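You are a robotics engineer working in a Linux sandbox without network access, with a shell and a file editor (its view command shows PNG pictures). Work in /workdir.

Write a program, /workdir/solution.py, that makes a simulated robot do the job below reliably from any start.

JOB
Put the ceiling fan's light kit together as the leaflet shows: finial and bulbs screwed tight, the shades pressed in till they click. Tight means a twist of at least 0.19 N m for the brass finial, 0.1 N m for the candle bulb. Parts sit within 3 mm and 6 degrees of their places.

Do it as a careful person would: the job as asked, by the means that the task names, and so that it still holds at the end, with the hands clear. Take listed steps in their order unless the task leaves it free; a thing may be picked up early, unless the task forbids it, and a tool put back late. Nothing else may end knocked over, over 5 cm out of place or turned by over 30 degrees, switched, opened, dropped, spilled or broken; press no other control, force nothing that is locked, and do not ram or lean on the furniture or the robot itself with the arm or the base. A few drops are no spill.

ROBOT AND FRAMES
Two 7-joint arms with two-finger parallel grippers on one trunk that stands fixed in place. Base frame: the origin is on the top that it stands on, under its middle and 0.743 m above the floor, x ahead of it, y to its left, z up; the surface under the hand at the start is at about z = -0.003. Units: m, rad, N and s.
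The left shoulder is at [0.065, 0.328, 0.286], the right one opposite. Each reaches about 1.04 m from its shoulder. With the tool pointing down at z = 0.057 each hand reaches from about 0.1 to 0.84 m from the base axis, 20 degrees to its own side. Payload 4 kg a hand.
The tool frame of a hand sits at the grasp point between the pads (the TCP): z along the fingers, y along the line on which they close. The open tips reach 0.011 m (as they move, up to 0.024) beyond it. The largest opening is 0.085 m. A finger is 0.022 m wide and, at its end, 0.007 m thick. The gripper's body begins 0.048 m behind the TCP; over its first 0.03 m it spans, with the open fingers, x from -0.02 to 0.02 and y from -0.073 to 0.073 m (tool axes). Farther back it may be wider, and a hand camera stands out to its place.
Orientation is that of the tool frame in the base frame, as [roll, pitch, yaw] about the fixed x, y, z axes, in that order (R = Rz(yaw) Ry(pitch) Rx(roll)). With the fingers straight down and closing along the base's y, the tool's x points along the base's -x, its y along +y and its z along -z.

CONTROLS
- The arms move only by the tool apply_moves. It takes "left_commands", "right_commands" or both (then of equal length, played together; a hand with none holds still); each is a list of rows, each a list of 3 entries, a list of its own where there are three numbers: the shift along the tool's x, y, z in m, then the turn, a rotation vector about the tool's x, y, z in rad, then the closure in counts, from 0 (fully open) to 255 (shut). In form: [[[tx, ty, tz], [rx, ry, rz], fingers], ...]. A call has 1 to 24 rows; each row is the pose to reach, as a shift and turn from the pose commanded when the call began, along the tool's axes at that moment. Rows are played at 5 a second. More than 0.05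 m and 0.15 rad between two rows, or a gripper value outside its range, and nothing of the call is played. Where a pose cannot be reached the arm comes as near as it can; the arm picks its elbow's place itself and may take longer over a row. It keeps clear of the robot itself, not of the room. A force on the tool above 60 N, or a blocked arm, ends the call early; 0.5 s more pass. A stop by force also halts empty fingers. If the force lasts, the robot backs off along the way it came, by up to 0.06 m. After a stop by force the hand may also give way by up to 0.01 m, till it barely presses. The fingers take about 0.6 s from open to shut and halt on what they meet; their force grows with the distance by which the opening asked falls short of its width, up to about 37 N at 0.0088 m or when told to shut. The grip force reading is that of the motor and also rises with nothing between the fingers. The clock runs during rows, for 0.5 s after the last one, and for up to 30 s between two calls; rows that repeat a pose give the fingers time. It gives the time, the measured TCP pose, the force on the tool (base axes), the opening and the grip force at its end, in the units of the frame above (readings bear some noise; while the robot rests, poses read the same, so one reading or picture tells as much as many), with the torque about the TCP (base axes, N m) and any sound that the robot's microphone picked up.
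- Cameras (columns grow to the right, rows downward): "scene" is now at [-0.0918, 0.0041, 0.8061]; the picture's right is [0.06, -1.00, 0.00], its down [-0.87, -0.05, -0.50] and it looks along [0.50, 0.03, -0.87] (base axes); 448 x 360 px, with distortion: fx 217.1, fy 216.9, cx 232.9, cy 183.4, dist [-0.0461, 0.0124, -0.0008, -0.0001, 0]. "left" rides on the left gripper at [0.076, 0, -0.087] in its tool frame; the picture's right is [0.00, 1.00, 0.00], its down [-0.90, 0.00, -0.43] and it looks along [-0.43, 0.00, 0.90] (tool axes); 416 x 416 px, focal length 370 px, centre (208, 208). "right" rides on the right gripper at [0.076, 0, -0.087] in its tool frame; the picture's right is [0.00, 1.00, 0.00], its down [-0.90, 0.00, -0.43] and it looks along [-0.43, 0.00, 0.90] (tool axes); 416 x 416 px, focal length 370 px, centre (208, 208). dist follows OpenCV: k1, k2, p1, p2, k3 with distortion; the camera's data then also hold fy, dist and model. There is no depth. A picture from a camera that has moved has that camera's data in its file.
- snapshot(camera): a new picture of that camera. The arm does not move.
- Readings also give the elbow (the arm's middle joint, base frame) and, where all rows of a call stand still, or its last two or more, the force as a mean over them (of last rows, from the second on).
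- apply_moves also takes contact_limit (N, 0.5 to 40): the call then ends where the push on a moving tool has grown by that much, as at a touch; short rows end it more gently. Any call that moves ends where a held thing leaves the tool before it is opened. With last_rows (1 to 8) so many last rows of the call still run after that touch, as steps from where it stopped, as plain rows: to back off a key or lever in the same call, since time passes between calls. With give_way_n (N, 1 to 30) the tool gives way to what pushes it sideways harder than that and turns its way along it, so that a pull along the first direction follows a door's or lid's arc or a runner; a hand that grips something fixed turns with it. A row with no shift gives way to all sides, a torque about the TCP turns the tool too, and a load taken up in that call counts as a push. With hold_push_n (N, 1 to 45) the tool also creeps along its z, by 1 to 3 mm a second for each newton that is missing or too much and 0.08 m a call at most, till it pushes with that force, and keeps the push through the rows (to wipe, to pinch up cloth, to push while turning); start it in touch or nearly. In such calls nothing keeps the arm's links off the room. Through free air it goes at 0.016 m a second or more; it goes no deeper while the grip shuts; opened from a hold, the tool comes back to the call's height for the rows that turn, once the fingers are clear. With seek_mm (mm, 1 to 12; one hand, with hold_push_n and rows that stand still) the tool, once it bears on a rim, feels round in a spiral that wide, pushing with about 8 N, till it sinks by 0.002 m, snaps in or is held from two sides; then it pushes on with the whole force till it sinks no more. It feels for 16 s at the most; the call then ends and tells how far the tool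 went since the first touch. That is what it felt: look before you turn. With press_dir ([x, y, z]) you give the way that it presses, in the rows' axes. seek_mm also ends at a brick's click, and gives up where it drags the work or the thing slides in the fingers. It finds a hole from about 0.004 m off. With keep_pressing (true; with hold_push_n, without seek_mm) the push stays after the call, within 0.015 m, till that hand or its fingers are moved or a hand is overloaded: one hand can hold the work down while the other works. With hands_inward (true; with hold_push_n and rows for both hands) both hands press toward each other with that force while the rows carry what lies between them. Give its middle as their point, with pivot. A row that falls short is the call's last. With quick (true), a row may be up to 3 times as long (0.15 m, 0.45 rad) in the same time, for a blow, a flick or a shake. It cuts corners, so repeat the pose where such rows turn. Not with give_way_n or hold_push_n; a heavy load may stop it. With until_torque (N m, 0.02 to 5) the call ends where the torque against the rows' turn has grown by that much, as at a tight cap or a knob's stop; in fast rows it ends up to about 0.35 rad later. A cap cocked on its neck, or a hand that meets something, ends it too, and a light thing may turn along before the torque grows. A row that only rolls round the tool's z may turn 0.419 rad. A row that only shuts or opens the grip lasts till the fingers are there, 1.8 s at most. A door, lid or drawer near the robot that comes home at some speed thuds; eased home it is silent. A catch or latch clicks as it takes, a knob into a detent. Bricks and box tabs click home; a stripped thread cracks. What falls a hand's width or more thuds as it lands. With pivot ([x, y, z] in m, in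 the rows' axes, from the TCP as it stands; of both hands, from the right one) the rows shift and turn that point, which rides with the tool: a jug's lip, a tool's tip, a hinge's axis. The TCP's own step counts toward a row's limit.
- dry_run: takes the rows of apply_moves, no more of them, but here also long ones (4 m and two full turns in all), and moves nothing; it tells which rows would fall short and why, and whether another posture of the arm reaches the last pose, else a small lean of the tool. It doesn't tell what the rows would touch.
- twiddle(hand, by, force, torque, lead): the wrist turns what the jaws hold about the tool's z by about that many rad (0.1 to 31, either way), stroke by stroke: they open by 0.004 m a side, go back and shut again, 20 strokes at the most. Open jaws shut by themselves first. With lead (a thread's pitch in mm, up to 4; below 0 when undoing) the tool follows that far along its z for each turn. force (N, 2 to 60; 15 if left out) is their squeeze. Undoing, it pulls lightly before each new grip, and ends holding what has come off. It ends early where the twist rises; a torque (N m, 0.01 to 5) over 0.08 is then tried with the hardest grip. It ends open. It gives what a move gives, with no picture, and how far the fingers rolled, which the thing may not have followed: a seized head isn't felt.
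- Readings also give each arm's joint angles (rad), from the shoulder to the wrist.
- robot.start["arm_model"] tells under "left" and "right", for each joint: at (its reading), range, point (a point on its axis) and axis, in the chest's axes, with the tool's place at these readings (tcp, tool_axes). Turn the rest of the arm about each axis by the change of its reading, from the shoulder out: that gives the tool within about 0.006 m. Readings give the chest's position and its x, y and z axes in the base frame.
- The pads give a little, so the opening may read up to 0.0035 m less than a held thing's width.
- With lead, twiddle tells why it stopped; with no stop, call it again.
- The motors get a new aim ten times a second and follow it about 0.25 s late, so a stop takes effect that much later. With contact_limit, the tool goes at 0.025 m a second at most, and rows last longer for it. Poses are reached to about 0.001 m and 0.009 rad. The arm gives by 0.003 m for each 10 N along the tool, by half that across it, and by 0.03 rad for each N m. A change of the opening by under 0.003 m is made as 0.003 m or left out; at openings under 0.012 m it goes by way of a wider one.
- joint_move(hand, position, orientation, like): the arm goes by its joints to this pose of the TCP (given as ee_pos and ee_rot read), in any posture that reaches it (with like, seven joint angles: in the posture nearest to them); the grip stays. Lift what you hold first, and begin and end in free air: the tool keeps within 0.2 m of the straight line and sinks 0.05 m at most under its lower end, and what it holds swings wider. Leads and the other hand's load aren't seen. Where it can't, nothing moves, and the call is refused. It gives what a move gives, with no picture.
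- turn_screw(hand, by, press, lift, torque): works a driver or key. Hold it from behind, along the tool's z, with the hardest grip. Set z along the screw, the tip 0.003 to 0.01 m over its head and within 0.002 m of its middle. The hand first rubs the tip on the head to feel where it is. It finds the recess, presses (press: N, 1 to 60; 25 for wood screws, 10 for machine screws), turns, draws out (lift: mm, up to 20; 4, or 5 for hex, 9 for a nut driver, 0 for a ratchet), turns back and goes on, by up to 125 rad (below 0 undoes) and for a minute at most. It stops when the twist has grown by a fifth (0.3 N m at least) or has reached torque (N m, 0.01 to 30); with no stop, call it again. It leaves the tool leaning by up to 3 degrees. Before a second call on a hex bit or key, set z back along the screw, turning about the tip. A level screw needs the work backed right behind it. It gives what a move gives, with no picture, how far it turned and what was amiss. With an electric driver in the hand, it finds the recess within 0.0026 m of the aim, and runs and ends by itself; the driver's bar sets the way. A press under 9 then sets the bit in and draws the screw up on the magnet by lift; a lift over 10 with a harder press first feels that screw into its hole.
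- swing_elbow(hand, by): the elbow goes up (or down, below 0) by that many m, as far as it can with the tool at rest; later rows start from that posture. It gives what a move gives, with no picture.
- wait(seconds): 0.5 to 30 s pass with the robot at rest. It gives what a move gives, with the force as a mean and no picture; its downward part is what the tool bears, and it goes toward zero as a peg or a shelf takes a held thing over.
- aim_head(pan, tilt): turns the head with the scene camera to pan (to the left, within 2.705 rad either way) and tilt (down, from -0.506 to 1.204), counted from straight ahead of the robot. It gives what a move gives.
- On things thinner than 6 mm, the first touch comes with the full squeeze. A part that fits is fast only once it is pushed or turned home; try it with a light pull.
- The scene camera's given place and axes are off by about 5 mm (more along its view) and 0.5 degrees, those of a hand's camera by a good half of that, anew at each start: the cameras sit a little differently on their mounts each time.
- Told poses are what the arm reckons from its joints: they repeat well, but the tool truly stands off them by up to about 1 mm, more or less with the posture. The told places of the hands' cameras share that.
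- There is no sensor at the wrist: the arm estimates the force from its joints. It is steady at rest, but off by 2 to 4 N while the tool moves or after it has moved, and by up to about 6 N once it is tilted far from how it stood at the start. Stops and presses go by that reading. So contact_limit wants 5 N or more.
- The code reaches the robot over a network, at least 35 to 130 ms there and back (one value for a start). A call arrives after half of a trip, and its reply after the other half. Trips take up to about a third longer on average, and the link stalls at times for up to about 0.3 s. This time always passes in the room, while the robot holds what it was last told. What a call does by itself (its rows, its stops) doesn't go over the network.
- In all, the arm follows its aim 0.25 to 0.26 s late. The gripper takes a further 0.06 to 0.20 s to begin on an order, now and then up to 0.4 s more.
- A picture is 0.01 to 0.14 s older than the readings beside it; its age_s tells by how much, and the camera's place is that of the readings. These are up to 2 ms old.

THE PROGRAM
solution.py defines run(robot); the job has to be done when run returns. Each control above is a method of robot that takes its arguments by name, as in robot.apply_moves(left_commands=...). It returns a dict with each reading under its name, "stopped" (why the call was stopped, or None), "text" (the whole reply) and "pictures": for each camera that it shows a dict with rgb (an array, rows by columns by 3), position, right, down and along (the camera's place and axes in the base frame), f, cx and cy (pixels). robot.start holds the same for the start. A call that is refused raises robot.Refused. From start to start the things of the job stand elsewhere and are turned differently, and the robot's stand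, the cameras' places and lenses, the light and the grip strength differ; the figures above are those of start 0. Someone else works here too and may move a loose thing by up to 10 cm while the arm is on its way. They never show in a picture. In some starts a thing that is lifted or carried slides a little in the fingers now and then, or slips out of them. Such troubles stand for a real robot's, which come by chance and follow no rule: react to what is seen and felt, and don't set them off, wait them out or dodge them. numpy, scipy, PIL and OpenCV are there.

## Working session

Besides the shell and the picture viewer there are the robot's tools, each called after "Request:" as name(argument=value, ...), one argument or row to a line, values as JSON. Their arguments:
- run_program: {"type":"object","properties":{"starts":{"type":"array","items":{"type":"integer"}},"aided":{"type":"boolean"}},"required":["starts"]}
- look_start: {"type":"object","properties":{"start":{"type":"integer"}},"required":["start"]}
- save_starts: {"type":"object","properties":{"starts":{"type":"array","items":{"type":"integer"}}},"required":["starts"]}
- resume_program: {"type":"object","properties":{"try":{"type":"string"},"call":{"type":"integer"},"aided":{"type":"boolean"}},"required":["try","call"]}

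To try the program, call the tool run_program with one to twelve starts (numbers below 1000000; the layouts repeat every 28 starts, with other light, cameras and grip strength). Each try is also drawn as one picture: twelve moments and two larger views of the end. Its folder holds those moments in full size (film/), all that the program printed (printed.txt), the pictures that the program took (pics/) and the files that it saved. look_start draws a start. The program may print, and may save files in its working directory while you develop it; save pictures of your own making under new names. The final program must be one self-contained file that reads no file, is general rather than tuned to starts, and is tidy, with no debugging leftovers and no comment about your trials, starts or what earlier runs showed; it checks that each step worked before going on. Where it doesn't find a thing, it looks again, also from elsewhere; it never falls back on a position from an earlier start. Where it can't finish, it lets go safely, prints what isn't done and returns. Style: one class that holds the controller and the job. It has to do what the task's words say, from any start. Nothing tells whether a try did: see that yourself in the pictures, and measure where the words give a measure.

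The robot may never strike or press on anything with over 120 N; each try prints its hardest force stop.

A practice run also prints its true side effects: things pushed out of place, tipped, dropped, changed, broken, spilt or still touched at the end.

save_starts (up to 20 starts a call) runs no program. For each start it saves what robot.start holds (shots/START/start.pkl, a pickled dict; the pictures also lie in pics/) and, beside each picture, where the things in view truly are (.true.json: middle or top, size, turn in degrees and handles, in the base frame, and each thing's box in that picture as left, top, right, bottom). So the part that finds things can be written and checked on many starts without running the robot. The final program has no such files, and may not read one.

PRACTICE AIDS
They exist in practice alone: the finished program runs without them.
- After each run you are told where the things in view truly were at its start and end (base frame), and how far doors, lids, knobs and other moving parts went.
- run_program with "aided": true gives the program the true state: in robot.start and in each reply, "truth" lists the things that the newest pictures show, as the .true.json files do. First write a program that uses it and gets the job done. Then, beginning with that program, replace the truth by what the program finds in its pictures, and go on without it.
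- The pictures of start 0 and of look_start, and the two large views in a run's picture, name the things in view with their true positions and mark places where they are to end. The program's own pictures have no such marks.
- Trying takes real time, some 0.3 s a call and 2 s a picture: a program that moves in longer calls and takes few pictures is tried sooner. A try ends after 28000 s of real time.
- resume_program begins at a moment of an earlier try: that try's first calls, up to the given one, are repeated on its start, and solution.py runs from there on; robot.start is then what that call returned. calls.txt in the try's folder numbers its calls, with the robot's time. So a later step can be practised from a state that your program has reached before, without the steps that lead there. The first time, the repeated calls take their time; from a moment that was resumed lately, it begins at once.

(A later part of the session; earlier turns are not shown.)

Request:
run_program(
  starts=[26,110,166,194,222,54,48,76,179,139,34,38],
)

```text
start 26: the program ran to its end; ended at 1826 s after 738 calls; force stops 0; side effects: none; picture: runs/053_start26/film.png
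truly, at the start (base frame, m): fan light fitter middle [0.566, -0.093, 0.035], turned -93.0 degrees; brass centre cover middle [0.729, -0.315, 0.009], turned -6.0 degrees; brass finial middle [0.761, -0.195, 0.011], turned 24.0 degrees; candle bulb middle [0.736, -0.249, 0.043], turned -6.0 degrees; candle bulb middle [0.725, -0.124, 0.014], turned -34.0 degrees; candle bulb middle [0.844, -0.261, 0.014], turned 126.0 degrees; candle bulb middle [0.816, -0.146, 0.014], turned 0.0 degrees; amber tulip shade middle [0.168, -0.255, 0.041], turned -170.0 degrees; amber tulip shade middle [0.314, -0.285, 0.041], turned -102.0 degrees; amber tulip shade middle [0.189, -0.123, 0.041], turned 156.0 degrees; amber tulip shade middle [0.322, -0.151, 0.041], turned -2.0 degrees; fan light leaflet middle [0.656, 0.172, 0.125], turned 6.0 degrees; shade board middle [0.261, -0.207, -0.005], turned -2.0 degrees; bulb board middle [0.774, -0.238, 0.003], turned -6.0 degrees
truly, at the end (base frame, m): fan light fitter middle [0.56, -0.092, 0.035], turned -102.0 degrees; brass centre cover middle [0.56, -0.092, 0.052], turned 14.0 degrees; brass finial middle [0.56, -0.092, 0.081], turned -150.0 degrees; candle bulb middle [0.612, -0.172, 0.086], turned -57.0 degrees; candle bulb middle [0.48, -0.145, 0.086], turned 102.0 degrees; candle bulb middle [0.507, -0.012, 0.086], turned 63.0 degrees; candle bulb middle [0.64, -0.04, 0.086], turned 146.0 degrees; amber tulip shade middle [0.507, -0.012, 0.078], turned -79.0 degrees; amber tulip shade middle [0.64, -0.04, 0.078], turned 58.0 degrees; amber tulip shade middle [0.48, -0.145, 0.078], turned -132.0 degrees; amber tulip shade middle [0.612, -0.172, 0.078], turned -169.0 degrees; keep carton short first flap middle [0.601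, 0.49, 0.191], turned to 149.5 degrees (shut 0.0, open 190.0)
truly, parts that move: keep carton short first flap turns from 0 (shut) to 190 (open) degrees: 149.5 at the start, 149.5 to 149.5 on the way, 149.5 at the end; keep carton long rear flap turns from 0 (shut) to 190 (open) degrees: 167.1 at the start, 167.1 to 167.1 on the way, 167.1 at the end
Setback: the finial is not between the fingers.
The light kit is put together.
t 1826.0 cpu 186 calls 732 pics 146 undone [] MB 264

start 110: the program ran to its end; ended at 1901 s after 760 calls; force stops 0; side effects: none; picture: runs/053_start110/film.png
truly, at the start (base frame, m): fan light fitter middle [0.566, -0.093, 0.035], turned -93.0 degrees; brass centre cover middle [0.729, -0.315, 0.009], turned -6.0 degrees; brass finial middle [0.761, -0.195, 0.011], turned 24.0 degrees; candle bulb middle [0.736, -0.249, 0.043], turned -6.0 degrees; candle bulb middle [0.725, -0.124, 0.014], turned -34.0 degrees; candle bulb middle [0.844, -0.261, 0.014], turned 126.0 degrees; candle bulb middle [0.816, -0.146, 0.014], turned 0.0 degrees; amber tulip shade middle [0.168, -0.255, 0.041], turned -170.0 degrees; amber tulip shade middle [0.314, -0.285, 0.041], turned -102.0 degrees; amber tulip shade middle [0.189, -0.123, 0.041], turned 156.0 degrees; amber tulip shade middle [0.322, -0.151, 0.041], turned -2.0 degrees; fan light leaflet middle [0.656, 0.172, 0.125], turned 6.0 degrees; bulb board middle [0.774, -0.238, 0.003], turned -6.0 degrees; shade board middle [0.261, -0.207, -0.005], turned -2.0 degrees
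truly, at the end (base frame, m): fan light fitter middle [0.564, -0.093, 0.035], turned -98.0 degrees; brass centre cover middle [0.564, -0.092, 0.052], turned 0.0 degrees; brass finial middle [0.564, -0.093, 0.081], turned -171.0 degrees; candle bulb middle [0.621, -0.17, 0.086], turned -45.0 degrees; candle bulb middle [0.487, -0.15, 0.086], turned 86.0 degrees; candle bulb middle [0.506, -0.016, 0.086], turned 75.0 degrees; candle bulb middle [0.64, -0.036, 0.086], turned 150.0 degrees; amber tulip shade middle [0.506, -0.016, 0.078], turned 81.0 degrees; amber tulip shade middle [0.64, -0.036, 0.078], turned 107.0 degrees; amber tulip shade middle [0.487, -0.15, 0.078], turned -111.0 degrees; amber tulip shade middle [0.621, -0.17, 0.078], turned -122.0 degrees; keep carton short first flap middle [0.601, 0.49, 0.191], turned to 149.5 degrees (shut 0.0, open 190.0)
truly, parts that move: keep carton short first flap turns from 0 (shut) to 190 (open) degrees: 149.5 at the start, 149.5 to 149.5 on the way, 149.5 at the end; keep carton long rear flap turns from 0 (shut) to 190 (open) degrees: 167.1 at the start, 167.1 to 167.1 on the way, 167.1 at the end
Setback: the finial is not between the fingers.
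The light kit is put together.
t 1901.1 cpu 195 calls 757 pics 157 undone [] MB 250

start 166: the program ran to its end; ended at 1873 s after 719 calls; force stops 0; side effects: none; picture: runs/053_start166/film.png
truly, at the start (base frame, m): fan light fitter middle [0.566, -0.093, 0.035], turned -93.0 degrees; brass centre cover middle [0.729, -0.315, 0.009], turned -6.0 degrees; brass finial middle [0.761, -0.195, 0.011], turned 24.0 degrees; candle bulb middle [0.736, -0.249, 0.043], turned -6.0 degrees; candle bulb middle [0.725, -0.124, 0.014], turned -34.0 degrees; candle bulb middle [0.844, -0.261, 0.014], turned 126.0 degrees; candle bulb middle [0.816, -0.146, 0.014], turned 0.0 degrees; amber tulip shade middle [0.168, -0.255, 0.041], turned -170.0 degrees; amber tulip shade middle [0.314, -0.285, 0.041], turned -102.0 degrees; amber tulip shade middle [0.189, -0.123, 0.041], turned 156.0 degrees; amber tulip shade middle [0.322, -0.151, 0.041], turned -2.0 degrees; fan light leaflet middle [0.656, 0.172, 0.125], turned 6.0 degrees; shade board middle [0.261, -0.207, -0.005], turned -2.0 degrees; keep carton short first flap middle [0.601, 0.49, 0.191], turned to 149.5 degrees (shut 0.0, open 190.0)
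truly, at the end (base frame, m): fan light fitter middle [0.569, -0.093, 0.035], turned -99.0 degrees; brass centre cover middle [0.569, -0.092, 0.052], turned 4.0 degrees; brass finial middle [0.569, -0.093, 0.081], turned -64.0 degrees; candle bulb middle [0.625, -0.171, 0.086], turned -58.0 degrees; candle bulb middle [0.492, -0.149, 0.086], turned 121.0 degrees; candle bulb middle [0.647, -0.037, 0.086], turned 64.0 degrees; candle bulb middle [0.514, -0.015, 0.086], turned 151.0 degrees; amber tulip shade middle [0.514, -0.015, 0.078], turned -112.0 degrees; amber tulip shade middle [0.647, -0.037, 0.078], turned 81.0 degrees; amber tulip shade middle [0.492, -0.149, 0.078], turned 170.0 degrees; amber tulip shade middle [0.625, -0.171, 0.078], turned 135.0 degrees; keep carton long rear flap middle [0.426, 0.707, 0.178], turned to 167.1 degrees (shut 0.0, open 190.0); keep carton short first flap middle [0.601, 0.49, 0.191], turned to 149.5 degrees (shut 0.0, open 190.0)
truly, parts that move: keep carton short first flap turns from 0 (shut) to 190 (open) degrees: 149.5 at the start, 149.5 to 149.5 on the way, 149.5 at the end; keep carton long rear flap turns from 0 (shut) to 190 (open) degrees: 167.1 at the start, 167.1 to 167.1 on the way, 167.1 at the end; keep carton long front flap turns from 0 (shut) to 190 (open) degrees: 161.3 at the start, 161.3 to 161.3 on the way, 161.3 at the end
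Setback: the finial is not between the fingers.
The light kit is put together.
t 1872.9 cpu 210 calls 717 pics 143 undone [] MB 251

start 194: the program ran to its end; ended at 1885 s after 749 calls; force stops 1, the hardest at 65 N; side effects: none; picture: runs/053_start194/film.png
truly, at the start (base frame, m): fan light fitter middle [0.566, -0.093, 0.035], turned -93.0 degrees; brass centre cover middle [0.729, -0.315, 0.009], turned -6.0 degrees; brass finial middle [0.761, -0.195, 0.011], turned 24.0 degrees; candle bulb middle [0.736, -0.249, 0.043], turned -6.0 degrees; candle bulb middle [0.725, -0.124, 0.014], turned -34.0 degrees; candle bulb middle [0.844, -0.261, 0.014], turned 126.0 degrees; candle bulb middle [0.816, -0.146, 0.014], turned 0.0 degrees; amber tulip shade middle [0.168, -0.255, 0.041], turned -170.0 degrees; amber tulip shade middle [0.314, -0.285, 0.041], turned -102.0 degrees; amber tulip shade middle [0.189, -0.123, 0.041], turned 156.0 degrees; amber tulip shade middle [0.322, -0.151, 0.041], turned -2.0 degrees; fan light leaflet middle [0.656, 0.172, 0.125], turned 6.0 degrees; keep carton short first flap middle [0.601, 0.49, 0.191], turned to 149.5 degrees (shut 0.0, open 190.0)
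truly, at the end (base frame, m): fan light fitter middle [0.569, -0.089, 0.035], turned -97.0 degrees; brass centre cover middle [0.569, -0.089, 0.052], turned 23.0 degrees; brass finial middle [0.569, -0.089, 0.081], turned -8.0 degrees; candle bulb middle [0.627, -0.165, 0.086], turned -124.0 degrees; candle bulb middle [0.493, -0.148, 0.086], turned 125.0 degrees; candle bulb middle [0.644, -0.031, 0.086], turned 131.0 degrees; candle bulb middle [0.51, -0.014, 0.086], turned 78.0 degrees; amber tulip shade middle [0.51, -0.014, 0.078], turned -109.0 degrees; amber tulip shade middle [0.627, -0.165, 0.078], turned 36.0 degrees; amber tulip shade middle [0.493, -0.148, 0.078], turned -114.0 degrees; amber tulip shade middle [0.644, -0.031, 0.078], turned 99.0 degrees; keep carton long rear flap middle [0.426, 0.707, 0.178], turned to 167.1 degrees (shut 0.0, open 190.0); keep carton short first flap middle [0.601, 0.49, 0.191], turned to 149.5 degrees (shut 0.0, open 190.0)
truly, parts that move: keep carton short first flap turns from 0 (shut) to 190 (open) degrees: 149.5 at the start, 149.5 to 149.5 on the way, 149.5 at the end; keep carton long rear flap turns from 0 (shut) to 190 (open) degrees: 167.1 at the start, 167.1 to 167.1 on the way, 167.1 at the end; keep carton long front flap turns from 0 (shut) to 190 (open) degrees: 161.3 at the start, 161.3 to 161.3 on the way, 161.3 at the end
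Setback: the left arm was stopped: stopped (left hand): the force on the tool passed its limit at 65 N (the readings are from after the stop); the commanded pose is now the measured one.
The light kit is put together.
t 1885.1 cpu 222 calls 747 pics 147 undone [] MB 250

start 222: the program ran to its end; ended at 1668 s after 686 calls; force stops 0; side effects: none; picture: runs/053_start222/film.png
truly, at the start (base frame, m): fan light fitter middle [0.566, -0.093, 0.035], turned -93.0 degrees; brass centre cover middle [0.729, -0.315, 0.009], turned -6.0 degrees; brass finial middle [0.761, -0.195, 0.011], turned 24.0 degrees; candle bulb middle [0.736, -0.249, 0.043], turned -6.0 degrees; candle bulb middle [0.725, -0.124, 0.014], turned -34.0 degrees; candle bulb middle [0.844, -0.261, 0.014], turned 126.0 degrees; candle bulb middle [0.816, -0.146, 0.014], turned 0.0 degrees; amber tulip shade middle [0.168, -0.255, 0.041], turned -170.0 degrees; amber tulip shade middle [0.314, -0.285, 0.041], turned -102.0 degrees; amber tulip shade middle [0.189, -0.123, 0.041], turned 156.0 degrees; amber tulip shade middle [0.322, -0.151, 0.041], turned -2.0 degrees; fan light leaflet middle [0.656, 0.172, 0.125], turned 6.0 degrees; shade board middle [0.261, -0.207, -0.005], turned -2.0 degrees
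truly, at the end (base frame, m): fan light fitter middle [0.548, -0.113, 0.035], turned -102.0 degrees; brass centre cover middle [0.549, -0.112, 0.052], turned 10.0 degrees; brass finial middle [0.548, -0.113, 0.081], turned -15.0 degrees; candle bulb middle [0.6, -0.193, 0.086], turned -133.0 degrees; candle bulb middle [0.467, -0.164, 0.086], turned 125.0 degrees; candle bulb middle [0.629, -0.061, 0.086], turned 65.0 degrees; candle bulb middle [0.497, -0.032, 0.086], turned 173.0 degrees; amber tulip shade middle [0.497, -0.032, 0.078], turned -64.0 degrees; amber tulip shade middle [0.629, -0.061, 0.078], turned 124.0 degrees; amber tulip shade middle [0.467, -0.164, 0.078], turned -129.0 degrees; amber tulip shade middle [0.6, -0.193, 0.078], turned 87.0 degrees; keep carton short first flap middle [0.601, 0.49, 0.191], turned to 149.5 degrees (shut 0.0, open 190.0)
truly, parts that move: keep carton short first flap turns from 0 (shut) to 190 (open) degrees: 149.5 at the start, 149.5 to 149.5 on the way, 149.5 at the end; keep carton long rear flap turns from 0 (shut) to 190 (open) degrees: 167.1 at the start, 167.1 to 167.1 on the way, 167.1 at the end
The light kit is put together.
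t 1668.3 cpu 193 calls 681 pics 134 undone [] MB 251

start 54: the program ran to its end; ended at 1730 s after 704 calls; force stops 0; side effects: none; picture: runs/053_start54/film.png
truly, at the start (base frame, m): fan light fitter middle [0.566, -0.093, 0.035], turned -93.0 degrees; brass centre cover middle [0.729, -0.315, 0.009], turned -6.0 degrees; brass finial middle [0.761, -0.195, 0.011], turned 24.0 degrees; candle bulb middle [0.736, -0.249, 0.043], turned -6.0 degrees; candle bulb middle [0.725, -0.124, 0.014], turned -34.0 degrees; candle bulb middle [0.844, -0.261, 0.014], turned 126.0 degrees; candle bulb middle [0.816, -0.146, 0.014], turned 0.0 degrees; amber tulip shade middle [0.168, -0.255, 0.041], turned -170.0 degrees; amber tulip shade middle [0.314, -0.285, 0.041], turned -102.0 degrees; amber tulip shade middle [0.189, -0.123, 0.041], turned 156.0 degrees; amber tulip shade middle [0.322, -0.151, 0.041], turned -2.0 degrees; fan light leaflet middle [0.656, 0.172, 0.125], turned 6.0 degrees; shade board middle [0.261, -0.207, -0.005], turned -2.0 degrees
truly, at the end (base frame, m): fan light fitter middle [0.571, -0.095, 0.035], turned -99.0 degrees; brass centre cover middle [0.571, -0.096, 0.052], turned 17.0 degrees; brass finial middle [0.571, -0.095, 0.081], turned -114.0 degrees; candle bulb middle [0.628, -0.172, 0.086], turned -130.0 degrees; candle bulb middle [0.494, -0.151, 0.086], turned 98.0 degrees; candle bulb middle [0.515, -0.017, 0.086], turned 26.0 degrees; candle bulb middle [0.649, -0.039, 0.086], turned 116.0 degrees; amber tulip shade middle [0.515, -0.017, 0.078], turned -81.0 degrees; amber tulip shade middle [0.649, -0.039, 0.078], turned 93.0 degrees; amber tulip shade middle [0.494, -0.151, 0.078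], turned -111.0 degrees; amber tulip shade middle [0.628, -0.172, 0.078], turned -122.0 degrees; keep carton short first flap middle [0.601, 0.49, 0.191], turned to 149.5 degrees (shut 0.0, open 190.0)
truly, parts that move: keep carton short first flap turns from 0 (shut) to 190 (open) degrees: 149.5 at the start, 149.5 to 149.5 on the way, 149.5 at the end; keep carton long rear flap turns from 0 (shut) to 190 (open) degrees: 167.1 at the start, 167.1 to 167.1 on the way, 167.1 at the end; keep carton long front flap turns from 0 (shut) to 190 (open) degrees: 161.3 at the start, 161.3 to 161.3 on the way, 161.3 at the end
The light kit is put together.
t 1730.5 cpu 194 calls 700 pics 138 undone [] MB 250

start 48: the program ran to its end; ended at 1657 s after 680 calls; force stops 0; side effects: none; picture: runs/053_start48/film.png
truly, at the start (base frame, m): fan light fitter middle [0.527, 0.023, 0.036], turned 110.0 degrees; brass centre cover middle [0.331, 0.275, 0.011], turned -29.0 degrees; brass finial middle [0.255, 0.27, 0.017], turned 177.0 degrees; candle bulb middle [0.162, 0.252, 0.01], turned 137.0 degrees; candle bulb middle [0.366, 0.122, 0.016], turned -98.0 degrees; candle bulb middle [0.344, 0.169, 0.016], turned -140.0 degrees; candle bulb middle [0.219, 0.081, 0.016], turned 37.0 degrees; amber tulip shade middle [0.936, 0.222, 0.042], turned 5.0 degrees; amber tulip shade middle [0.756, 0.23, 0.042], turned 177.0 degrees; amber tulip shade middle [0.898, 0.051, 0.042], turned -120.0 degrees; amber tulip shade middle [0.736, -0.049, 0.028], turned -10.0 degrees; fan light leaflet middle [0.462, -0.245, 0.126], turned -178.0 degrees; bulb board middle [0.299, 0.187, 0.005], turned 177.0 degrees
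truly, at the end (base frame, m): fan light fitter middle [0.517, 0.023, 0.036], turned 107.0 degrees; brass centre cover middle [0.518, 0.024, 0.053], turned -61.0 degrees; brass finial middle [0.517, 0.023, 0.081], turned 152.0 degrees; candle bulb middle [0.473, -0.06, 0.086], turned -7.0 degrees; candle bulb middle [0.6, -0.021, 0.086], turned 151.0 degrees; candle bulb middle [0.434, 0.068, 0.086], turned 130.0 degrees; candle bulb middle [0.561, 0.107, 0.086], turned -132.0 degrees; amber tulip shade middle [0.434, 0.068, 0.078], turned -128.0 degrees; amber tulip shade middle [0.561, 0.107, 0.078], turned 105.0 degrees; amber tulip shade middle [0.6, -0.021, 0.078], turned 153.0 degrees; amber tulip shade middle [0.473, -0.06, 0.078], turned 60.0 degrees; keep carton short first flap middle [0.472, -0.55, 0.195], turned to 136.8 degrees (shut 0.0, open 190.0); keep carton long front flap middle [0.294, -0.733, 0.188], turned to 150.2 degrees (shut 0.0, open 190.0)
truly, parts that move: keep carton short first flap turns from 0 (shut) to 190 (open) degrees: 136.8 at the start, 136.8 to 136.8 on the way, 136.8 at the end; keep carton long front flap turns from 0 (shut) to 190 (open) degrees: 150.2 at the start, 150.2 to 150.2 on the way, 150.2 at the end
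The light kit is put together.
t 1656.8 cpu 147 calls 679 pics 142 undone [] MB 268

start 76: the program ran to its end; ended at 1697 s after 705 calls; force stops 0; side effects: none; picture: runs/053_start76/film.png
truly, at the start (base frame, m): fan light fitter middle [0.527, 0.023, 0.036], turned 110.0 degrees; brass centre cover middle [0.331, 0.275, 0.011], turned -29.0 degrees; brass finial middle [0.255, 0.27, 0.017], turned 177.0 degrees; candle bulb middle [0.193, 0.224, 0.01], turned -33.0 degrees; candle bulb middle [0.366, 0.122, 0.016], turned -98.0 degrees; candle bulb middle [0.344, 0.169, 0.016], turned -140.0 degrees; candle bulb middle [0.219, 0.081, 0.016], turned 37.0 degrees; amber tulip shade middle [0.936, 0.222, 0.042], turned 5.0 degrees; amber tulip shade middle [0.756, 0.23, 0.042], turned 177.0 degrees; amber tulip shade middle [0.898, 0.05, 0.042], turned -120.0 degrees; amber tulip shade middle [0.729, -0.058, 0.028], turned -7.0 degrees; fan light leaflet middle [0.462, -0.245, 0.126], turned -178.0 degrees; bulb board middle [0.299, 0.187, 0.005], turned 177.0 degrees; shade board middle [0.818, 0.162, -0.003], turned 177.0 degrees
truly, at the end (base frame, m): fan light fitter middle [0.521, 0.028, 0.036], turned 102.0 degrees; brass centre cover middle [0.521, 0.028, 0.053], turned -67.0 degrees; brass finial middle [0.521, 0.028, 0.081], turned 155.0 degrees; candle bulb middle [0.47, -0.051, 0.086], turned -164.0 degrees; candle bulb middle [0.442, 0.079, 0.086], turned -162.0 degrees; candle bulb middle [0.6, -0.023, 0.086], turned 126.0 degrees; candle bulb middle [0.572, 0.107, 0.086], turned 159.0 degrees; amber tulip shade middle [0.572, 0.107, 0.078], turned -101.0 degrees; amber tulip shade middle [0.47, -0.051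, 0.078], turned -153.0 degrees; amber tulip shade middle [0.6, -0.023, 0.078], turned 150.0 degrees; amber tulip shade middle [0.442, 0.079, 0.078], turned 74.0 degrees; keep carton short first flap middle [0.472, -0.55, 0.195], turned to 136.8 degrees (shut 0.0, open 190.0); keep carton long front flap middle [0.294, -0.733, 0.188], turned to 150.2 degrees (shut 0.0, open 190.0)
truly, parts that move: keep carton short first flap turns from 0 (shut) to 190 (open) degrees: 136.8 at the start, 136.8 to 136.8 on the way, 136.8 at the end; keep carton long rear flap turns from 0 (shut) to 190 (open) degrees: 140.6 at the start, 140.6 to 140.6 on the way, 140.6 at the end; keep carton long front flap turns from 0 (shut) to 190 (open) degrees: 150.2 at the start, 150.2 to 150.2 on the way, 150.2 at the end
Setback: the shade is not between the fingers.
The light kit is put together.
t 1696.7 cpu 180 calls 700 pics 148 undone [] MB 267

start 179: the program ran to its end; ended at 1602 s after 666 calls; force stops 0; side effects: none; picture: runs/053_start179/film.png
truly, at the start (base frame, m): fan light fitter middle [0.549, 0.073, 0.037], turned -89.0 degrees; brass centre cover middle [0.333, 0.306, 0.012], turned -90.0 degrees; brass finial middle [0.168, 0.2, 0.008], turned 55.0 degrees; candle bulb middle [0.326, 0.235, 0.045], turned -178.0 degrees; candle bulb middle [0.362, 0.142, 0.017], turned -161.0 degrees; candle bulb middle [0.278, 0.203, 0.017], turned -44.0 degrees; candle bulb middle [0.249, 0.338, 0.017], turned 79.0 degrees; amber tulip shade middle [0.905, 0.349, 0.044], turned 117.0 degrees; amber tulip shade middle [0.755, 0.32, 0.044], turned -178.0 degrees; amber tulip shade middle [0.898, 0.17, 0.044], turned 124.0 degrees; amber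 tulip shade middle [0.759, 0.197, 0.044], turned -178.0 degrees; fan light leaflet middle [0.525, -0.194, 0.128], turned 168.0 degrees; bulb board middle [0.291, 0.219, 0.006], turned -178.0 degrees
truly, at the end (base frame, m): fan light fitter middle [0.545, 0.076, 0.037], turned -92.0 degrees; brass centre cover middle [0.546, 0.077, 0.054], turned -123.0 degrees; brass finial middle [0.545, 0.076, 0.083], turned -127.0 degrees; candle bulb middle [0.614, 0.14, 0.088], turned -4.0 degrees; candle bulb middle [0.609, 0.008, 0.088], turned -135.0 degrees; candle bulb middle [0.477, 0.012, 0.088], turned -140.0 degrees; candle bulb middle [0.481, 0.145, 0.088], turned -95.0 degrees; amber tulip shade middle [0.481, 0.145, 0.079], turned 13.0 degrees; amber tulip shade middle [0.614, 0.14, 0.079], turned 122.0 degrees; amber tulip shade middle [0.477, 0.012, 0.079], turned -179.0 degrees; amber tulip shade middle [0.609, 0.008, 0.079], turned 136.0 degrees; keep carton long front flap middle [0.357, -0.699, 0.163], turned to 180.3 degrees (shut 0.0, open 190.0); keep carton short first flap middle [0.528, -0.482, 0.153], turned to 184.8 degrees (shut 0.0, open 190.0)
truly, parts that move: keep carton short first flap turns from 0 (shut) to 190 (open) degrees: 184.8 at the start, 184.8 to 184.8 on the way, 184.8 at the end; keep carton long front flap turns from 0 (shut) to 190 (open) degrees: 180.3 at the start, 180.3 to 180.3 on the way, 180.3 at the end; keep carton long rear flap turns from 0 (shut) to 190 (open) degrees: 189.8 at the start, 189.8 to 189.8 on the way, 189.8 at the end
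The light kit is put together.
t 1602.2 cpu 140 calls 662 pics 131 undone [] MB 250

start 139: the simulator could not run this start; take another

start 34: the program ran to its end; ended at 1674 s after 701 calls; force stops 0; side effects: none; picture: runs/053_start34/film.png
truly, at the start (base frame, m): fan light fitter middle [0.486, 0.102, 0.034], turned 85.0 degrees; brass centre cover middle [0.321, 0.3, 0.009], turned -180.0 degrees; brass finial middle [0.196, 0.254, 0.006], turned 143.0 degrees; candle bulb middle [0.324, 0.203, 0.013], turned 81.0 degrees; candle bulb middle [0.291, 0.115, 0.013], turned -148.0 degrees; candle bulb middle [0.266, 0.187, 0.014], turned -153.0 degrees; candle bulb middle [0.218, 0.102, 0.013], turned 132.0 degrees; amber tulip shade middle [0.923, 0.321, 0.04], turned -78.0 degrees; amber tulip shade middle [0.731, 0.292, 0.04], turned 176.0 degrees; amber tulip shade middle [0.868, 0.118, 0.04], turned 169.0 degrees; amber tulip shade middle [0.722, 0.162, 0.04], turned 176.0 degrees; fan light leaflet middle [0.503, -0.171, 0.125], turned 165.0 degrees; bulb board middle [0.286, 0.221, 0.003], turned -180.0 degrees
truly, at the end (base frame, m): fan light fitter middle [0.484, 0.111, 0.034], turned 78.0 degrees; brass centre cover middle [0.485, 0.111, 0.05], turned 158.0 degrees; brass finial middle [0.484, 0.111, 0.078], turned 82.0 degrees; candle bulb middle [0.406, 0.061, 0.083], turned 107.0 degrees; candle bulb middle [0.562, 0.161, 0.083], turned -151.0 degrees; candle bulb middle [0.534, 0.034, 0.083], turned -124.0 degrees; candle bulb middle [0.434, 0.189, 0.083], turned -53.0 degrees; amber tulip shade middle [0.534, 0.034, 0.075], turned 146.0 degrees; amber tulip shade middle [0.562, 0.161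, 0.075], turned 114.0 degrees; amber tulip shade middle [0.406, 0.061, 0.075], turned -131.0 degrees; amber tulip shade middle [0.434, 0.189, 0.075], turned -77.0 degrees; keep carton short first flap middle [0.502, -0.513, 0.182], turned to 139.0 degrees (shut 0.0, open 190.0); keep carton long front flap middle [0.342, -0.699, 0.177], turned to 150.1 degrees (shut 0.0, open 190.0)
truly, parts that move: keep carton short first flap turns from 0 (shut) to 190 (open) degrees: 139 at the start, 139 to 139 on the way, 139 at the end; keep carton long front flap turns from 0 (shut) to 190 (open) degrees: 150.1 at the start, 150.1 to 150.1 on the way, 150.1 at the end; keep carton long rear flap turns from 0 (shut) to 190 (open) degrees: 154.2 at the start, 154.2 to 154.2 on the way, 154.2 at the end
The light kit is put together.
t 1673.7 cpu 143 calls 697 pics 139 undone [] MB 267

start 38: the program ran to its end; ended at 1701 s after 683 calls; force stops 0; side effects: none; picture: runs/053_start38/film.png
truly, at the start (base frame, m): fan light fitter middle [0.525, 0.158, 0.043], turned -171.0 degrees; brass centre cover middle [0.302, 0.342, 0.017], turned -174.0 degrees; brass finial middle [0.202, 0.282, 0.019], turned 47.0 degrees; candle bulb middle [0.308, 0.274, 0.051], turned -174.0 degrees; candle bulb middle [0.29, 0.072, 0.015], turned 160.0 degrees; candle bulb middle [0.191, 0.22, 0.021], turned 137.0 degrees; candle bulb middle [0.28, 0.215, 0.021], turned 155.0 degrees; amber tulip shade middle [0.854, 0.39, 0.049], turned -18.0 degrees; amber tulip shade middle [0.739, 0.368, 0.049], turned -180.0 degrees; amber tulip shade middle [0.881, 0.215, 0.049], turned -116.0 degrees; amber tulip shade middle [0.739, 0.247, 0.049], turned -180.0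 degrees; fan light leaflet middle [0.619, -0.128, 0.131], turned -178.0 degrees; bulb board middle [0.272, 0.254, 0.01], turned -174.0 degrees
truly, at the end (base frame, m): fan light fitter middle [0.524, 0.158, 0.043], turned -174.0 degrees; brass centre cover middle [0.524, 0.159, 0.061], turned 123.0 degrees; brass finial middle [0.524, 0.158, 0.091], turned 78.0 degrees; candle bulb middle [0.586, 0.234, 0.096], turned -77.0 degrees; candle bulb middle [0.447, 0.22, 0.096], turned -24.0 degrees; candle bulb middle [0.601, 0.095, 0.096], turned 149.0 degrees; candle bulb middle [0.462, 0.081, 0.096], turned -9.0 degrees; amber tulip shade middle [0.447, 0.22, 0.087], turned -140.0 degrees; amber tulip shade middle [0.601, 0.095, 0.087], turned 119.0 degrees; amber tulip shade middle [0.462, 0.081, 0.087], turned 96.0 degrees; amber tulip shade middle [0.586, 0.234, 0.087], turned 120.0 degrees; keep carton long front flap middle [0.381, -0.662, 0.174], turned to 174.6 degrees (shut 0.0, open 190.0); keep carton short first flap middle [0.544, -0.438, 0.181], turned to 162.8 degrees (shut 0.0, open 190.0)
truly, parts that move: keep carton short first flap turns from 0 (shut) to 190 (open) degrees: 162.8 at the start, 162.8 to 162.8 on the way, 162.8 at the end; keep carton long front flap turns from 0 (shut) to 190 (open) degrees: 174.6 at the start, 174.6 to 174.6 on the way, 174.6 at the end; keep carton long rear flap turns from 0 (shut) to 190 (open) degrees: 167.9 at the start, 167.9 to 167.9 on the way, 167.9 at the end
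The light kit is put together.
t 1701.1 cpu 145 calls 680 pics 135 undone [] MB 268
```

```bash
cd /workdir && for s in 26 110 166; do echo == $s; f=runs/053_start$s/trace.txt; n=$(grep -n '!fetch\|!put_down\|!set_in' $f | head -1 | cut -d: -f1); sed -n $((n-12)),$((n))p $f | sed 's/  */ /g' | cut -c1-190; sed -n $((n+1)),$((n+110))p $f | grep -v '#[0-9]\| off \|snap\|fitter <\|refit' | sed 's/  */ /g' | cut -c1-170 | head -18; done
```

```text
== 26
 289.5 83 plans <finial [ 0.7631 -0.1978 0.01 ] [0.71 0.71 0. ] 0.71> 4 [plan(1.4 right direct=False z=[ 0.35 -0.35 -0.87] lean=90)]
 295.6 83 #109 apply r [0.7194, -0.1574, 0.083] F[-1.7, -1.5, -0.4] M0.23 w0.0423 rows2 
 300.3 83 #110 joint r [0.7382, -0.1727, 0.0784] dq 0.05 q[ 0.46 1.01 0.05 1.09 0.57 0.92 -1.54] 
 300.3 83 snap right v28 [ 0.755 -0.19 0.192] [ 0.05 -0.05 -1. ]
 300.3 83 refit <finial [ 0.7629 -0.198 0.0102] [0.7 0.71 0. ] 0.75> [v26 v27 v28] True
 301.2 83 #112 apply r [0.743, -0.179, 0.0668] F[-0.6, -1.6, -0.7] M0.1 w0.0423 rows1 
 301.2 83 off [-0.7 0.3 0.7]
 303.7 83 #113 apply r [0.7607, -0.1955, 0.0268] F[-0.2, -0.3, 0.2] M0.01 w0.0423 rows10 
 303.7 83 off [ 1. -0.7 -0.2]
 305.1 83 #114 apply r [0.7605, -0.1953, 0.0267] F[-0.4, -0.5, 0.4] M0.04 w0.0356 rows2 
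 306.5 83 #115 apply r [0.7603, -0.1951, 0.0812] F[-0.7, -0.6, -1.0] M-0.02 w0.0 rows5 stopped in row 5 (right hand): the held thing left the tool; the commanded pose is now the measured one
 306.5 83 !move RuntimeError('the finial is not between the fingers')
 306.5 83 !fetch RuntimeError('the finial is not between the fingers')
 306.5 83 >take_stock
 306.5 83 >withdraw
 306.5 83 >let_go right 0.0100
 329.8 84 STEP at call 124 scale 1.013 table -0.0081
 329.8 84 >search [finial] [[ 0.7603 -0.1951 0.0812] [ 0.7504 -0.2105 0.0101]] [-0.0317 0.0313]
 336.1 90 found no finial
 352.6 96 found <finial [ 0.7614 -0.1937 0.0077] [0.67 0.74 0.07] 0.59>
 361.7 96 >fetch <finial [ 0.7614 -0.1937 0.0077] [0.67 0.74 0.07] 0.59>
 361.7 96 plans <finial [ 0.7614 -0.1937 0.0077] [0.67 0.74 0.07] 0.59> 4 [plan(-2.8 left direct=False z=[ 0.49 -0.37 -0.79] lean=90)]
 373.5 97 plans <finial [ 0.7602 -0.1939 0.0105] [0.71 0.7 0.01] 0.71> 4 [plan(2.2 right direct=False z=[ 0.19 -0.18 -0.97] lean=90)]
 397.3 97 >set_in right
 397.3 97 >put_down right
 397.3 98 plans <finial [ 0.3565 -0.0027 0.0086] [0.31 0.95 0. ] 0.00> 17 [plan(13.1 right direct=True z=[-0.08 -0.25 -0.97] lean=75)]
 406.9 98 >let_go right 0.0464
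 409.3 98 STEP at call 156 scale 1.013 table -0.0081
 409.3 98 >fetch <finial [ 0.3565 -0.0022 0.005 ] [ 0.31 0.95 -0. ] 0.00>
 409.3 98 plans <finial [ 0.3565 -0.0022 0.005 ] [ 0.31 0.95 -0. ] 0.00> 17 [plan(11.8 right direct=True z=[-0.01 -0.44 -0.9 ] lean=65)]
 434.9 99 plans <finial [ 0.3577 -0.0019 0.0049] [0.31 0.95 0. ] 0.76> 16 [plan(12.7 right direct=True z=[-0.01 -0.44 -0.9 ] lean=65)]
== 110
 406.1 100 #132 apply r [0.6896, -0.2154, 0.0585] F[-0.7, -0.3, 1.9] M0.05 w0.0424 rows2 
 409.6 100 #133 joint r [0.7957, 0.0717, 0.1807] dq 0.05 q[ 0.49 0.91 0.02 1.34 0.42 -0.13 0.14] 
 414.8 100 #134 joint r [0.7392, -0.1752, 0.0807] dq 0.03 q[ 0.37 1.01 -0.02 1.03 0.48 0.97 1.73] 
 414.8 100 snap right v38 [ 0.665 -0.102 0.13 ] [ 0.54 -0.52 -0.66]
 414.8 100 refit <finial [ 0.7623 -0.1973 0.0107] [0.71 0.71 0.01] 0.67> [v36 v37 v38] True
 415.7 100 #136 apply r [0.745, -0.1811, 0.0679] F[-2.4, 0.3, -0.6] M0.02 w0.0424 rows1 
 415.7 100 off [ 0.5 -0.6 0.3]
 418.1 100 #137 apply r [0.7571, -0.1926, 0.0255] F[-1.1, 0.9, -1.0] M0.04 w0.0424 rows9 
 418.1 100 off [-0.3 0.1 -0.7]
 419.4 100 #138 apply r [0.7572, -0.1924, 0.0259] F[-1.1, 1.2, -1.0] M-0.11 w0.0355 rows2 
 421.2 100 #139 apply r [0.7565, -0.1915, 0.0832] F[0.3, 0.5, -1.6] M-0.02 w0.0 rows6 stopped in row 6 (right hand): the held thing left the tool; the commanded pose is now the measured one 
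 421.2 100 !move RuntimeError('the finial is not between the fingers')
 421.2 100 !fetch RuntimeError('the finial is not between the fingers')
 421.2 100 >take_stock
 421.2 100 >withdraw
 421.2 100 >let_go right 0.0100
 441.7 101 STEP at call 148 scale 1.011 table -0.0079
 441.7 101 >search [finial] [[ 0.7565 -0.1915 0.0832] [ 0.7498 -0.2098 0.0105]] [-0.0029 -0.024 ]
 454.4 105 found <finial [ 0.7616 -0.1974 0.0105] [0.72 0.69 0.05] 0.63>
 461.5 105 >fetch <finial [ 0.7616 -0.1974 0.0105] [0.72 0.69 0.05] 0.63>
 461.5 105 plans <finial [ 0.7616 -0.1974 0.0105] [0.72 0.69 0.05] 0.63> 4 [plan(1.8 right direct=False z=[ 0.37 -0.33 -0.87] lean=90)]
 475.9 106 plans <finial [ 0.7621 -0.1979 0.0102] [0.71 0.71 0.01] 0.63> 4 [plan(1.4 right direct=False z=[ 0.28 -0.26 -0.92] lean=90)]
 490.4 106 >set_in right
 490.4 106 >put_down right
 490.4 106 plans <finial [ 0.3253 -0.0031 0.0088] [-0.1 0.99 0. ] 0.00> 13 [plan(14.2 right direct=True z=[ 0.06 -0.57 -0.82] lean=55)]
 499.3 107 >let_go right 0.0463
 501.9 107 STEP at call 172 scale 1.011 table -0.0079
 501.9 107 >fetch <finial [ 0.325 -0.0027 0.0077] [-0.1 0.99 0. ] 0.00>
 501.9 107 plans <finial [ 0.325 -0.0027 0.0077] [-0.1 0.99 0. ] 0.00> 11 [plan(14.4 right direct=True z=[ 0.03 -0.26 -0.97] lean=75)]
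 519.9 108 plans <finial [ 0.3251 -0.0031 0.0044] [-0.11 0.99 0.01] 0.74> 17 [plan(13.2 right direct=True z=[ 0.08 -0.69 -0.72] lean=45)]
 539.4 108 >set_in right
== 166
 372.6 99 refit <finial [ 0.7616 -0.1966 0.0116] [0.71 0.71 0. ] 0.78> [v31 v32] True
 372.6 100 plans <finial [ 0.7616 -0.1966 0.0116] [0.71 0.71 0. ] 0.78> 4 [plan(2.1 right direct=False z=[ 0.27 -0.27 -0.92] lean=90)]
 377.6 100 #130 apply r [0.7429, -0.1577, 0.0951] F[-0.6, -1.0, -1.4] M0.22 w0.0425 rows2 
 381.4 100 #131 joint r [0.7401, -0.1749, 0.0821] dq 0.03 q[ 0.39 1.02 0.03 0.99 0.4 1. -1.36] 
 381.4 100 snap right v33 [ 0.767 -0.202 0.192] [-0.04 0.04 -1. ]
 381.4 100 refit <finial [ 0.7616 -0.1966 0.0116] [0.71 0.71 0. ] 0.79> [v31 v32 v33] True
 382.3 100 #133 apply r [0.745, -0.1805, 0.0697] F[-0.8, -0.6, -0.6] M0.1 w0.0425 rows1 
 382.3 100 off [ 0.2 -0.4 0.9]
 384.9 100 #134 apply r [0.7566, -0.1919, 0.0267] F[-1.0, -1.6, -0.1] M0.21 w0.0425 rows10 
 386.6 100 #135 apply r [0.7565, -0.1916, 0.0264] F[-1.1, -1.0, 0.2] M0.14 w0.0356 rows2 
 388.2 100 #136 apply r [0.7565, -0.1917, 0.0872] F[0.1, -0.2, -2.7] M0.01 w0.0264 rows5 
 388.2 100 !move RuntimeError('the finial is not between the fingers')
 388.2 100 !fetch RuntimeError('the finial is not between the fingers')
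 388.2 100 >take_stock
 388.2 100 >withdraw
 388.2 100 >let_go right 0.0364
 412.1 100 STEP at call 145 scale 1.017 table -0.0074
 412.1 100 >search [finial] [[ 0.7565 -0.1917 0.0872] [ 0.7491 -0.2092 0.0115]] [-0.0234 0.038 ]
 420.4 104 found <bulb [ 0.716 -0.1366 0.0156] [-0.88 0.48 0.02] 0.80>
 420.4 108 found <finial [ 0.7495 -0.2107 0.0099] [ 0.68 0.73 -0.06] 0.63>
 432.1 109 >fetch <finial [ 0.7495 -0.2107 0.0099] [ 0.68 0.73 -0.06] 0.63>
 432.1 109 plans <finial [ 0.7495 -0.2107 0.0099] [ 0.68 0.73 -0.06] 0.63> 2 [plan(5.9 right direct=True z=[ 0.05 -0.13 -0.99] lean=90)]
 443.8 110 plans <finial [ 0.7506 -0.2097 0.0116] [0.69 0.72 0.01] 0.79> 3 [plan(8.3 right direct=True z=[-0. 0.02 -1. ] lean=90)]
 457.2 110 >set_in right
 457.2 110 !call Refused('it found no way there; nothing moved')
 484.9 113 measure_load right [v42 v43 v44] -> <finial [ 0.565 -0.092 0.1115] [ 0. -0.04 1. ] 0.78>
 489.7 113 has_dropped <finial [ 0.5656 -0.0934 0.0885] [ 0. -0.01 1. ] 0.00> None -> True
 489.7 113 gauge <finial [ 0.5653 -0.0928 0.0887] [-0. -0.02 1. ] 0.74> None [v45] -> True
 489.7 113 has_dropped <finial [ 0.5653 -0.0928 0.0887] [-0. -0.02 1. ] 0.74> None -> True
 489.7 113 >let_go right 0.0372
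 492.7 113 gauge <finial [ 0.5652 -0.0928 0.0884] [0. 0. 1.] 0.64> None [v46] -> True
```

```bash
cd /workdir && for s in 194 76; do echo == $s; f=runs/053_start$s/trace.txt; n=$(grep -n 'RuntimeError' $f | head -1 | cut -d: -f1); sed -n $((n-22)),$((n+12))p $f | sed 's/  */ /g' | cut -c1-210; done
```

```text
== 194
 220.4 79 #72 apply r [0.7297, -0.3163, 0.0315] F[0.4, 1.1, 0.8] M-0.17 w0.0436 rows10 
 220.4 79 off [-0. -0.1 -1. ]
 221.8 79 #73 apply r [0.7297, -0.316, 0.032] F[0.5, 0.7, 1.0] M-0.24 w0.0332 rows2 
 223.4 80 #74 apply r [0.7298, -0.3159, 0.0921] F[0.4, -0.6, -2.4] M-0.18 w0.0332 rows5 
 223.4 80 >set_in right
 225.2 80 #75 joint r [0.729, -0.4039, 0.1361] dq 0.01 q[ 0.03 0.99 0.01 0.86 0.31 1.26 -0.42] 
 227.8 80 #76 joint r [0.5649, -0.0916, 0.1927] dq 0.00 q[ 0.44 0.68 0. 1.25 -0. 1.22 -0.57] 
 231.4 80 #77 joint l [0.569, 0.1469, 0.4661] dq 0.03 q[-0.12 0.4 -0.03 1.19 -0.85 1.52 -0.98] 
 235.0 80 #78 joint l [0.6467, 0.0649, 0.2567] dq 0.00 q[ 0.13 0.74 -0. 1.12 -0.68 1.24 0.04] 
 235.0 80 snap left v20 [0.722 0.121 0.326] [-0.41 -0.56 -0.72]
 235.0 80 fitter <fitter [ 0.565 -0.0922 0.0421] [0.74 0.67 0. ] 0.72> [v20] [ 0. -0. 0.]
 237.2 80 #80 apply r [0.5647, -0.0909, 0.1268] F[0.9, -1.3, -1.8] M-0.18 w0.0332 rows3 
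 237.2 80 off [-0.2 1.1 0.5]
 241.6 82 #81 joint l [0.3463, 0.1595, 0.3943] dq 0.00 q[ 0.44 0.18 -0. 1.4 -0.1 1.76 -0.48] 
 245.8 82 #82 joint l [0.3991, 0.2738, 0.3432] dq 0.03 q[ 0.86 0.52 -0.03 1.78 0.86 1.82 0.73] 
 245.8 82 !call Refused('it found no way there; nothing moved')
 245.8 82 !call Refused('it found no way there; nothing moved')
 247.5 82 #83 joint l [0.4345, 0.2428, 0.3602] dq 0.00 q[ 0.98 0.61 -0.02 1.87 1.1 1.83 1.04] 
 249.2 82 #84 joint l [0.4606, 0.1804, 0.3714] dq 0.01 q[ 1.08 0.69 -0.03 1.96 1.34 1.86 1.35] 
 260.6 82 #85 joint l [0.4421, -0.0017, 0.348] dq 3.32 q[ 1.71 0.93 0.56 2.17 -1.44 -1.45 -1.25] 
 263.9 82 #86 joint l [0.3768, -0.1583, 0.0692] dq 0.13 q[ 1.53 0.87 0.4 2.15 -0.49 -0.62 -0.42] 
 265.3 82 #87 joint l [0.3622, -0.1783, 0.0704] dq 0.71 q[ 1.51 0.84 0.39 2.12 -0.36 -0.56 -0.32] stopped (left hand): the force on the tool passed its limit at 65 N (the readings are from after the stop); th 
 265.3 82 !set_in RuntimeError('the left arm was stopped: stopped (left hand): the force on the tool passed its limit at 65 N (the readings are from after the stop); the commanded pose is now the measured one')
 265.3 82 >take_stock
 265.3 82 >withdraw
 265.3 82 >let_go left 0.0850
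 266.7 82 #88 apply l [0.3271, -0.1477, 0.107] F[1.9, -1.6, -0.2] M-0.52 w0.0852 rows4 
 266.7 82 off [-0.4 0.3 -1.8]
 268.2 82 #89 apply r [0.5646, -0.0909, 0.1902] F[0.3, -0.4, -0.4] M-0.01 w0.0332 rows5 
 271.4 82 #90 joint r [0.3255, -0.4922, 0.4513] dq 0.02 q[-0.54 -0.1 0.02 1.5 -0. 1.6 -0.56] 
 274.2 82 #91 joint l [0.5795, -0.0098, 0.2692] dq 0.07 q[ 0.84 0.37 0.29 1.9 -0.2 0.07 -0.2 ] 
 277.1 82 #92 joint l [0.6141, 0.3616, 0.5182] dq 0.06 q[ 0.12 0.01 0.22 1.52 -0.09 0.75 0.01] 
 280.3 82 #93 joint l [0.3256, 0.4919, 0.4515] dq 0.04 q[-0.51 -0.1 0.04 1.5 0. 1.6 -0.29] 
 284.6 82 #94 joint l [0.5381, 0.0881, 0.3394] dq 0.05 q[ 0.08 0.22 -0.05 1.85 -0.98 0.77 0.92] 
 284.6 82 snap left v21 [0.566 0.13 0.444] [-0. -0.5 -0.87]
== 76
1167.3 121 plans <shade [0.8979 0.0509 0.042 ] [-0. 0. 1.] 0.73> 12 [plan(18.2 left direct=True z=[ 0.47 -0.27 -0.84] lean=33)]
1167.3 121 plans <shade [0.935 0.2211 0.0437] [-0. 0. 1.] 0.77> 8 [plan(18.3 left direct=True z=[ 0.53 -0.14 -0.84] lean=33)]
1167.3 121 plans <shade [ 0.7285 -0.0583 0.0276] [-0.17 -0.97 0.16] 0.66> 19 [plan(15.1 right direct=True z=[ 0.03 0.56 -0.83] lean=47)]
1167.3 121 >fetch <shade [0.7562 0.2296 0.0437] [ 0. -0. 1.] 0.86>
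1167.3 122 plans <shade [0.7562 0.2296 0.0437] [ 0. -0. 1.] 0.86> 10 [plan(20.2 left direct=True z=[ 0.23 0.06 -0.97] lean=14)]
1176.9 122 #473 joint l [0.7023, 0.1287, 0.2193] dq 0.02 q[ 0.59 0.89 0.02 0.94 0.66 1.3 -0.08] 
1178.3 122 #474 joint l [0.7281, 0.1636, 0.1331] dq 0.04 q[ 0.53 0.99 0.04 1.03 0.69 1.12 -0.14] 
1178.3 122 snap left v101 [0.755 0.074 0.202] [ 0. 0.7 -0.72]
1179.7 122 #476 joint l [0.7273, 0.1629, 0.1827] dq 0.00 q[ 0.51 0.94 -0. 0.98 0.7 1.21 -0.08] 
1185.9 122 #477 joint l [0.7242, 0.2724, 0.1448] dq 0.00 q[-0.04 0.85 0. 1.13 -0.32 1. -2.01] 
1185.9 122 snap left v102 [0.664 0.354 0.203] [ 0.41 -0.56 -0.72]
1185.9 122 refit <shade [0.7563 0.2287 0.043 ] [0. 0. 1.] 0.84> [v101 v102] True
1185.9 122 refit <shade [0.7563 0.2287 0.043 ] [0. 0. 1.] 0.84> [v101 v102] True
1185.9 123 plans <shade [0.7563 0.2287 0.043 ] [0. 0. 1.] 0.84> 10 [plan(21.0 left direct=True z=[ 0.19 -0.15 -0.97] lean=14)]
1188.3 123 #479 apply l [0.7242, 0.2723, 0.1448] F[2.0, 2.5, 0.8] M-0.39 w0.0195 rows2 
1192.3 123 #480 joint l [0.7128, 0.261, 0.141] dq 0.01 q[ 0.03 0.82 -0.01 1.18 -0.17 0.94 -0.87] 
1192.3 123 snap left v103 [0.743 0.335 0.226] [-0.09 -0.48 -0.88]
1192.3 123 refit <shade [0.7563 0.2284 0.043 ] [-0. -0. 1.] 0.85> [v101 v102 v103] True
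1193.3 123 #482 apply l [0.7156, 0.2591, 0.1274] F[0.0, 2.5, 3.1] M-0.25 w0.0195 rows1 
1195.8 123 #483 apply l [0.7237, 0.2535, 0.0827] F[0.5, 2.7, 4.0] M-0.31 w0.0195 rows10 
1195.8 123 off [-0.5 0.5 -0.6]
1197.0 123 #484 apply l [0.7237, 0.2535, 0.0828] F[0.7, 4.4, 4.2] M-0.28 w0.0 rows2 
1197.0 123 !fetch RuntimeError('the shade is not between the fingers')
1197.0 123 >take_stock
1197.0 123 >withdraw
1197.0 123 >let_go left 0.0100
1198.2 123 #485 apply l [0.7237, 0.2535, 0.0827] F[0.7, 4.5, 4.2] M-0.28 w0.0099 rows2 
1199.5 123 #486 apply l [0.7126, 0.2628, 0.1411] F[2.0, 2.2, 1.7] M-0.27 w0.0099 rows4 
1199.5 123 off [0.4 0.7 0.2]
1202.6 123 #487 joint l [0.3256, 0.492, 0.452] dq 0.11 q[-0.44 -0.1 0.09 1.5 0.01 1.6 -0.88] 
1205.2 123 #488 joint l [0.5451, 0.177, 0.3564] dq 0.02 q[ 0.09 0.23 -0.02 1.54 -0.38 1.07 -0.28] 
1206.7 123 #489 apply l [0.5453, 0.1771, 0.3566] F[0.3, 2.7, 2.1] M-0.29 w0.0853 rows2 
1206.7 123 snap left v104 [0.594 0.234 0.446] [-0.16 -0.47 -0.87]
1210.2 123 #491 joint l [0.4088, -0.087, 0.3568] dq 0.02 q[ 1.09 0.37 -0.02 1.34 0.45 1.23 0.04] 
1210.2 123 snap left v105 [ 0.39 -0.16 0.446] [ 0.29 0.4 -0.87]
```

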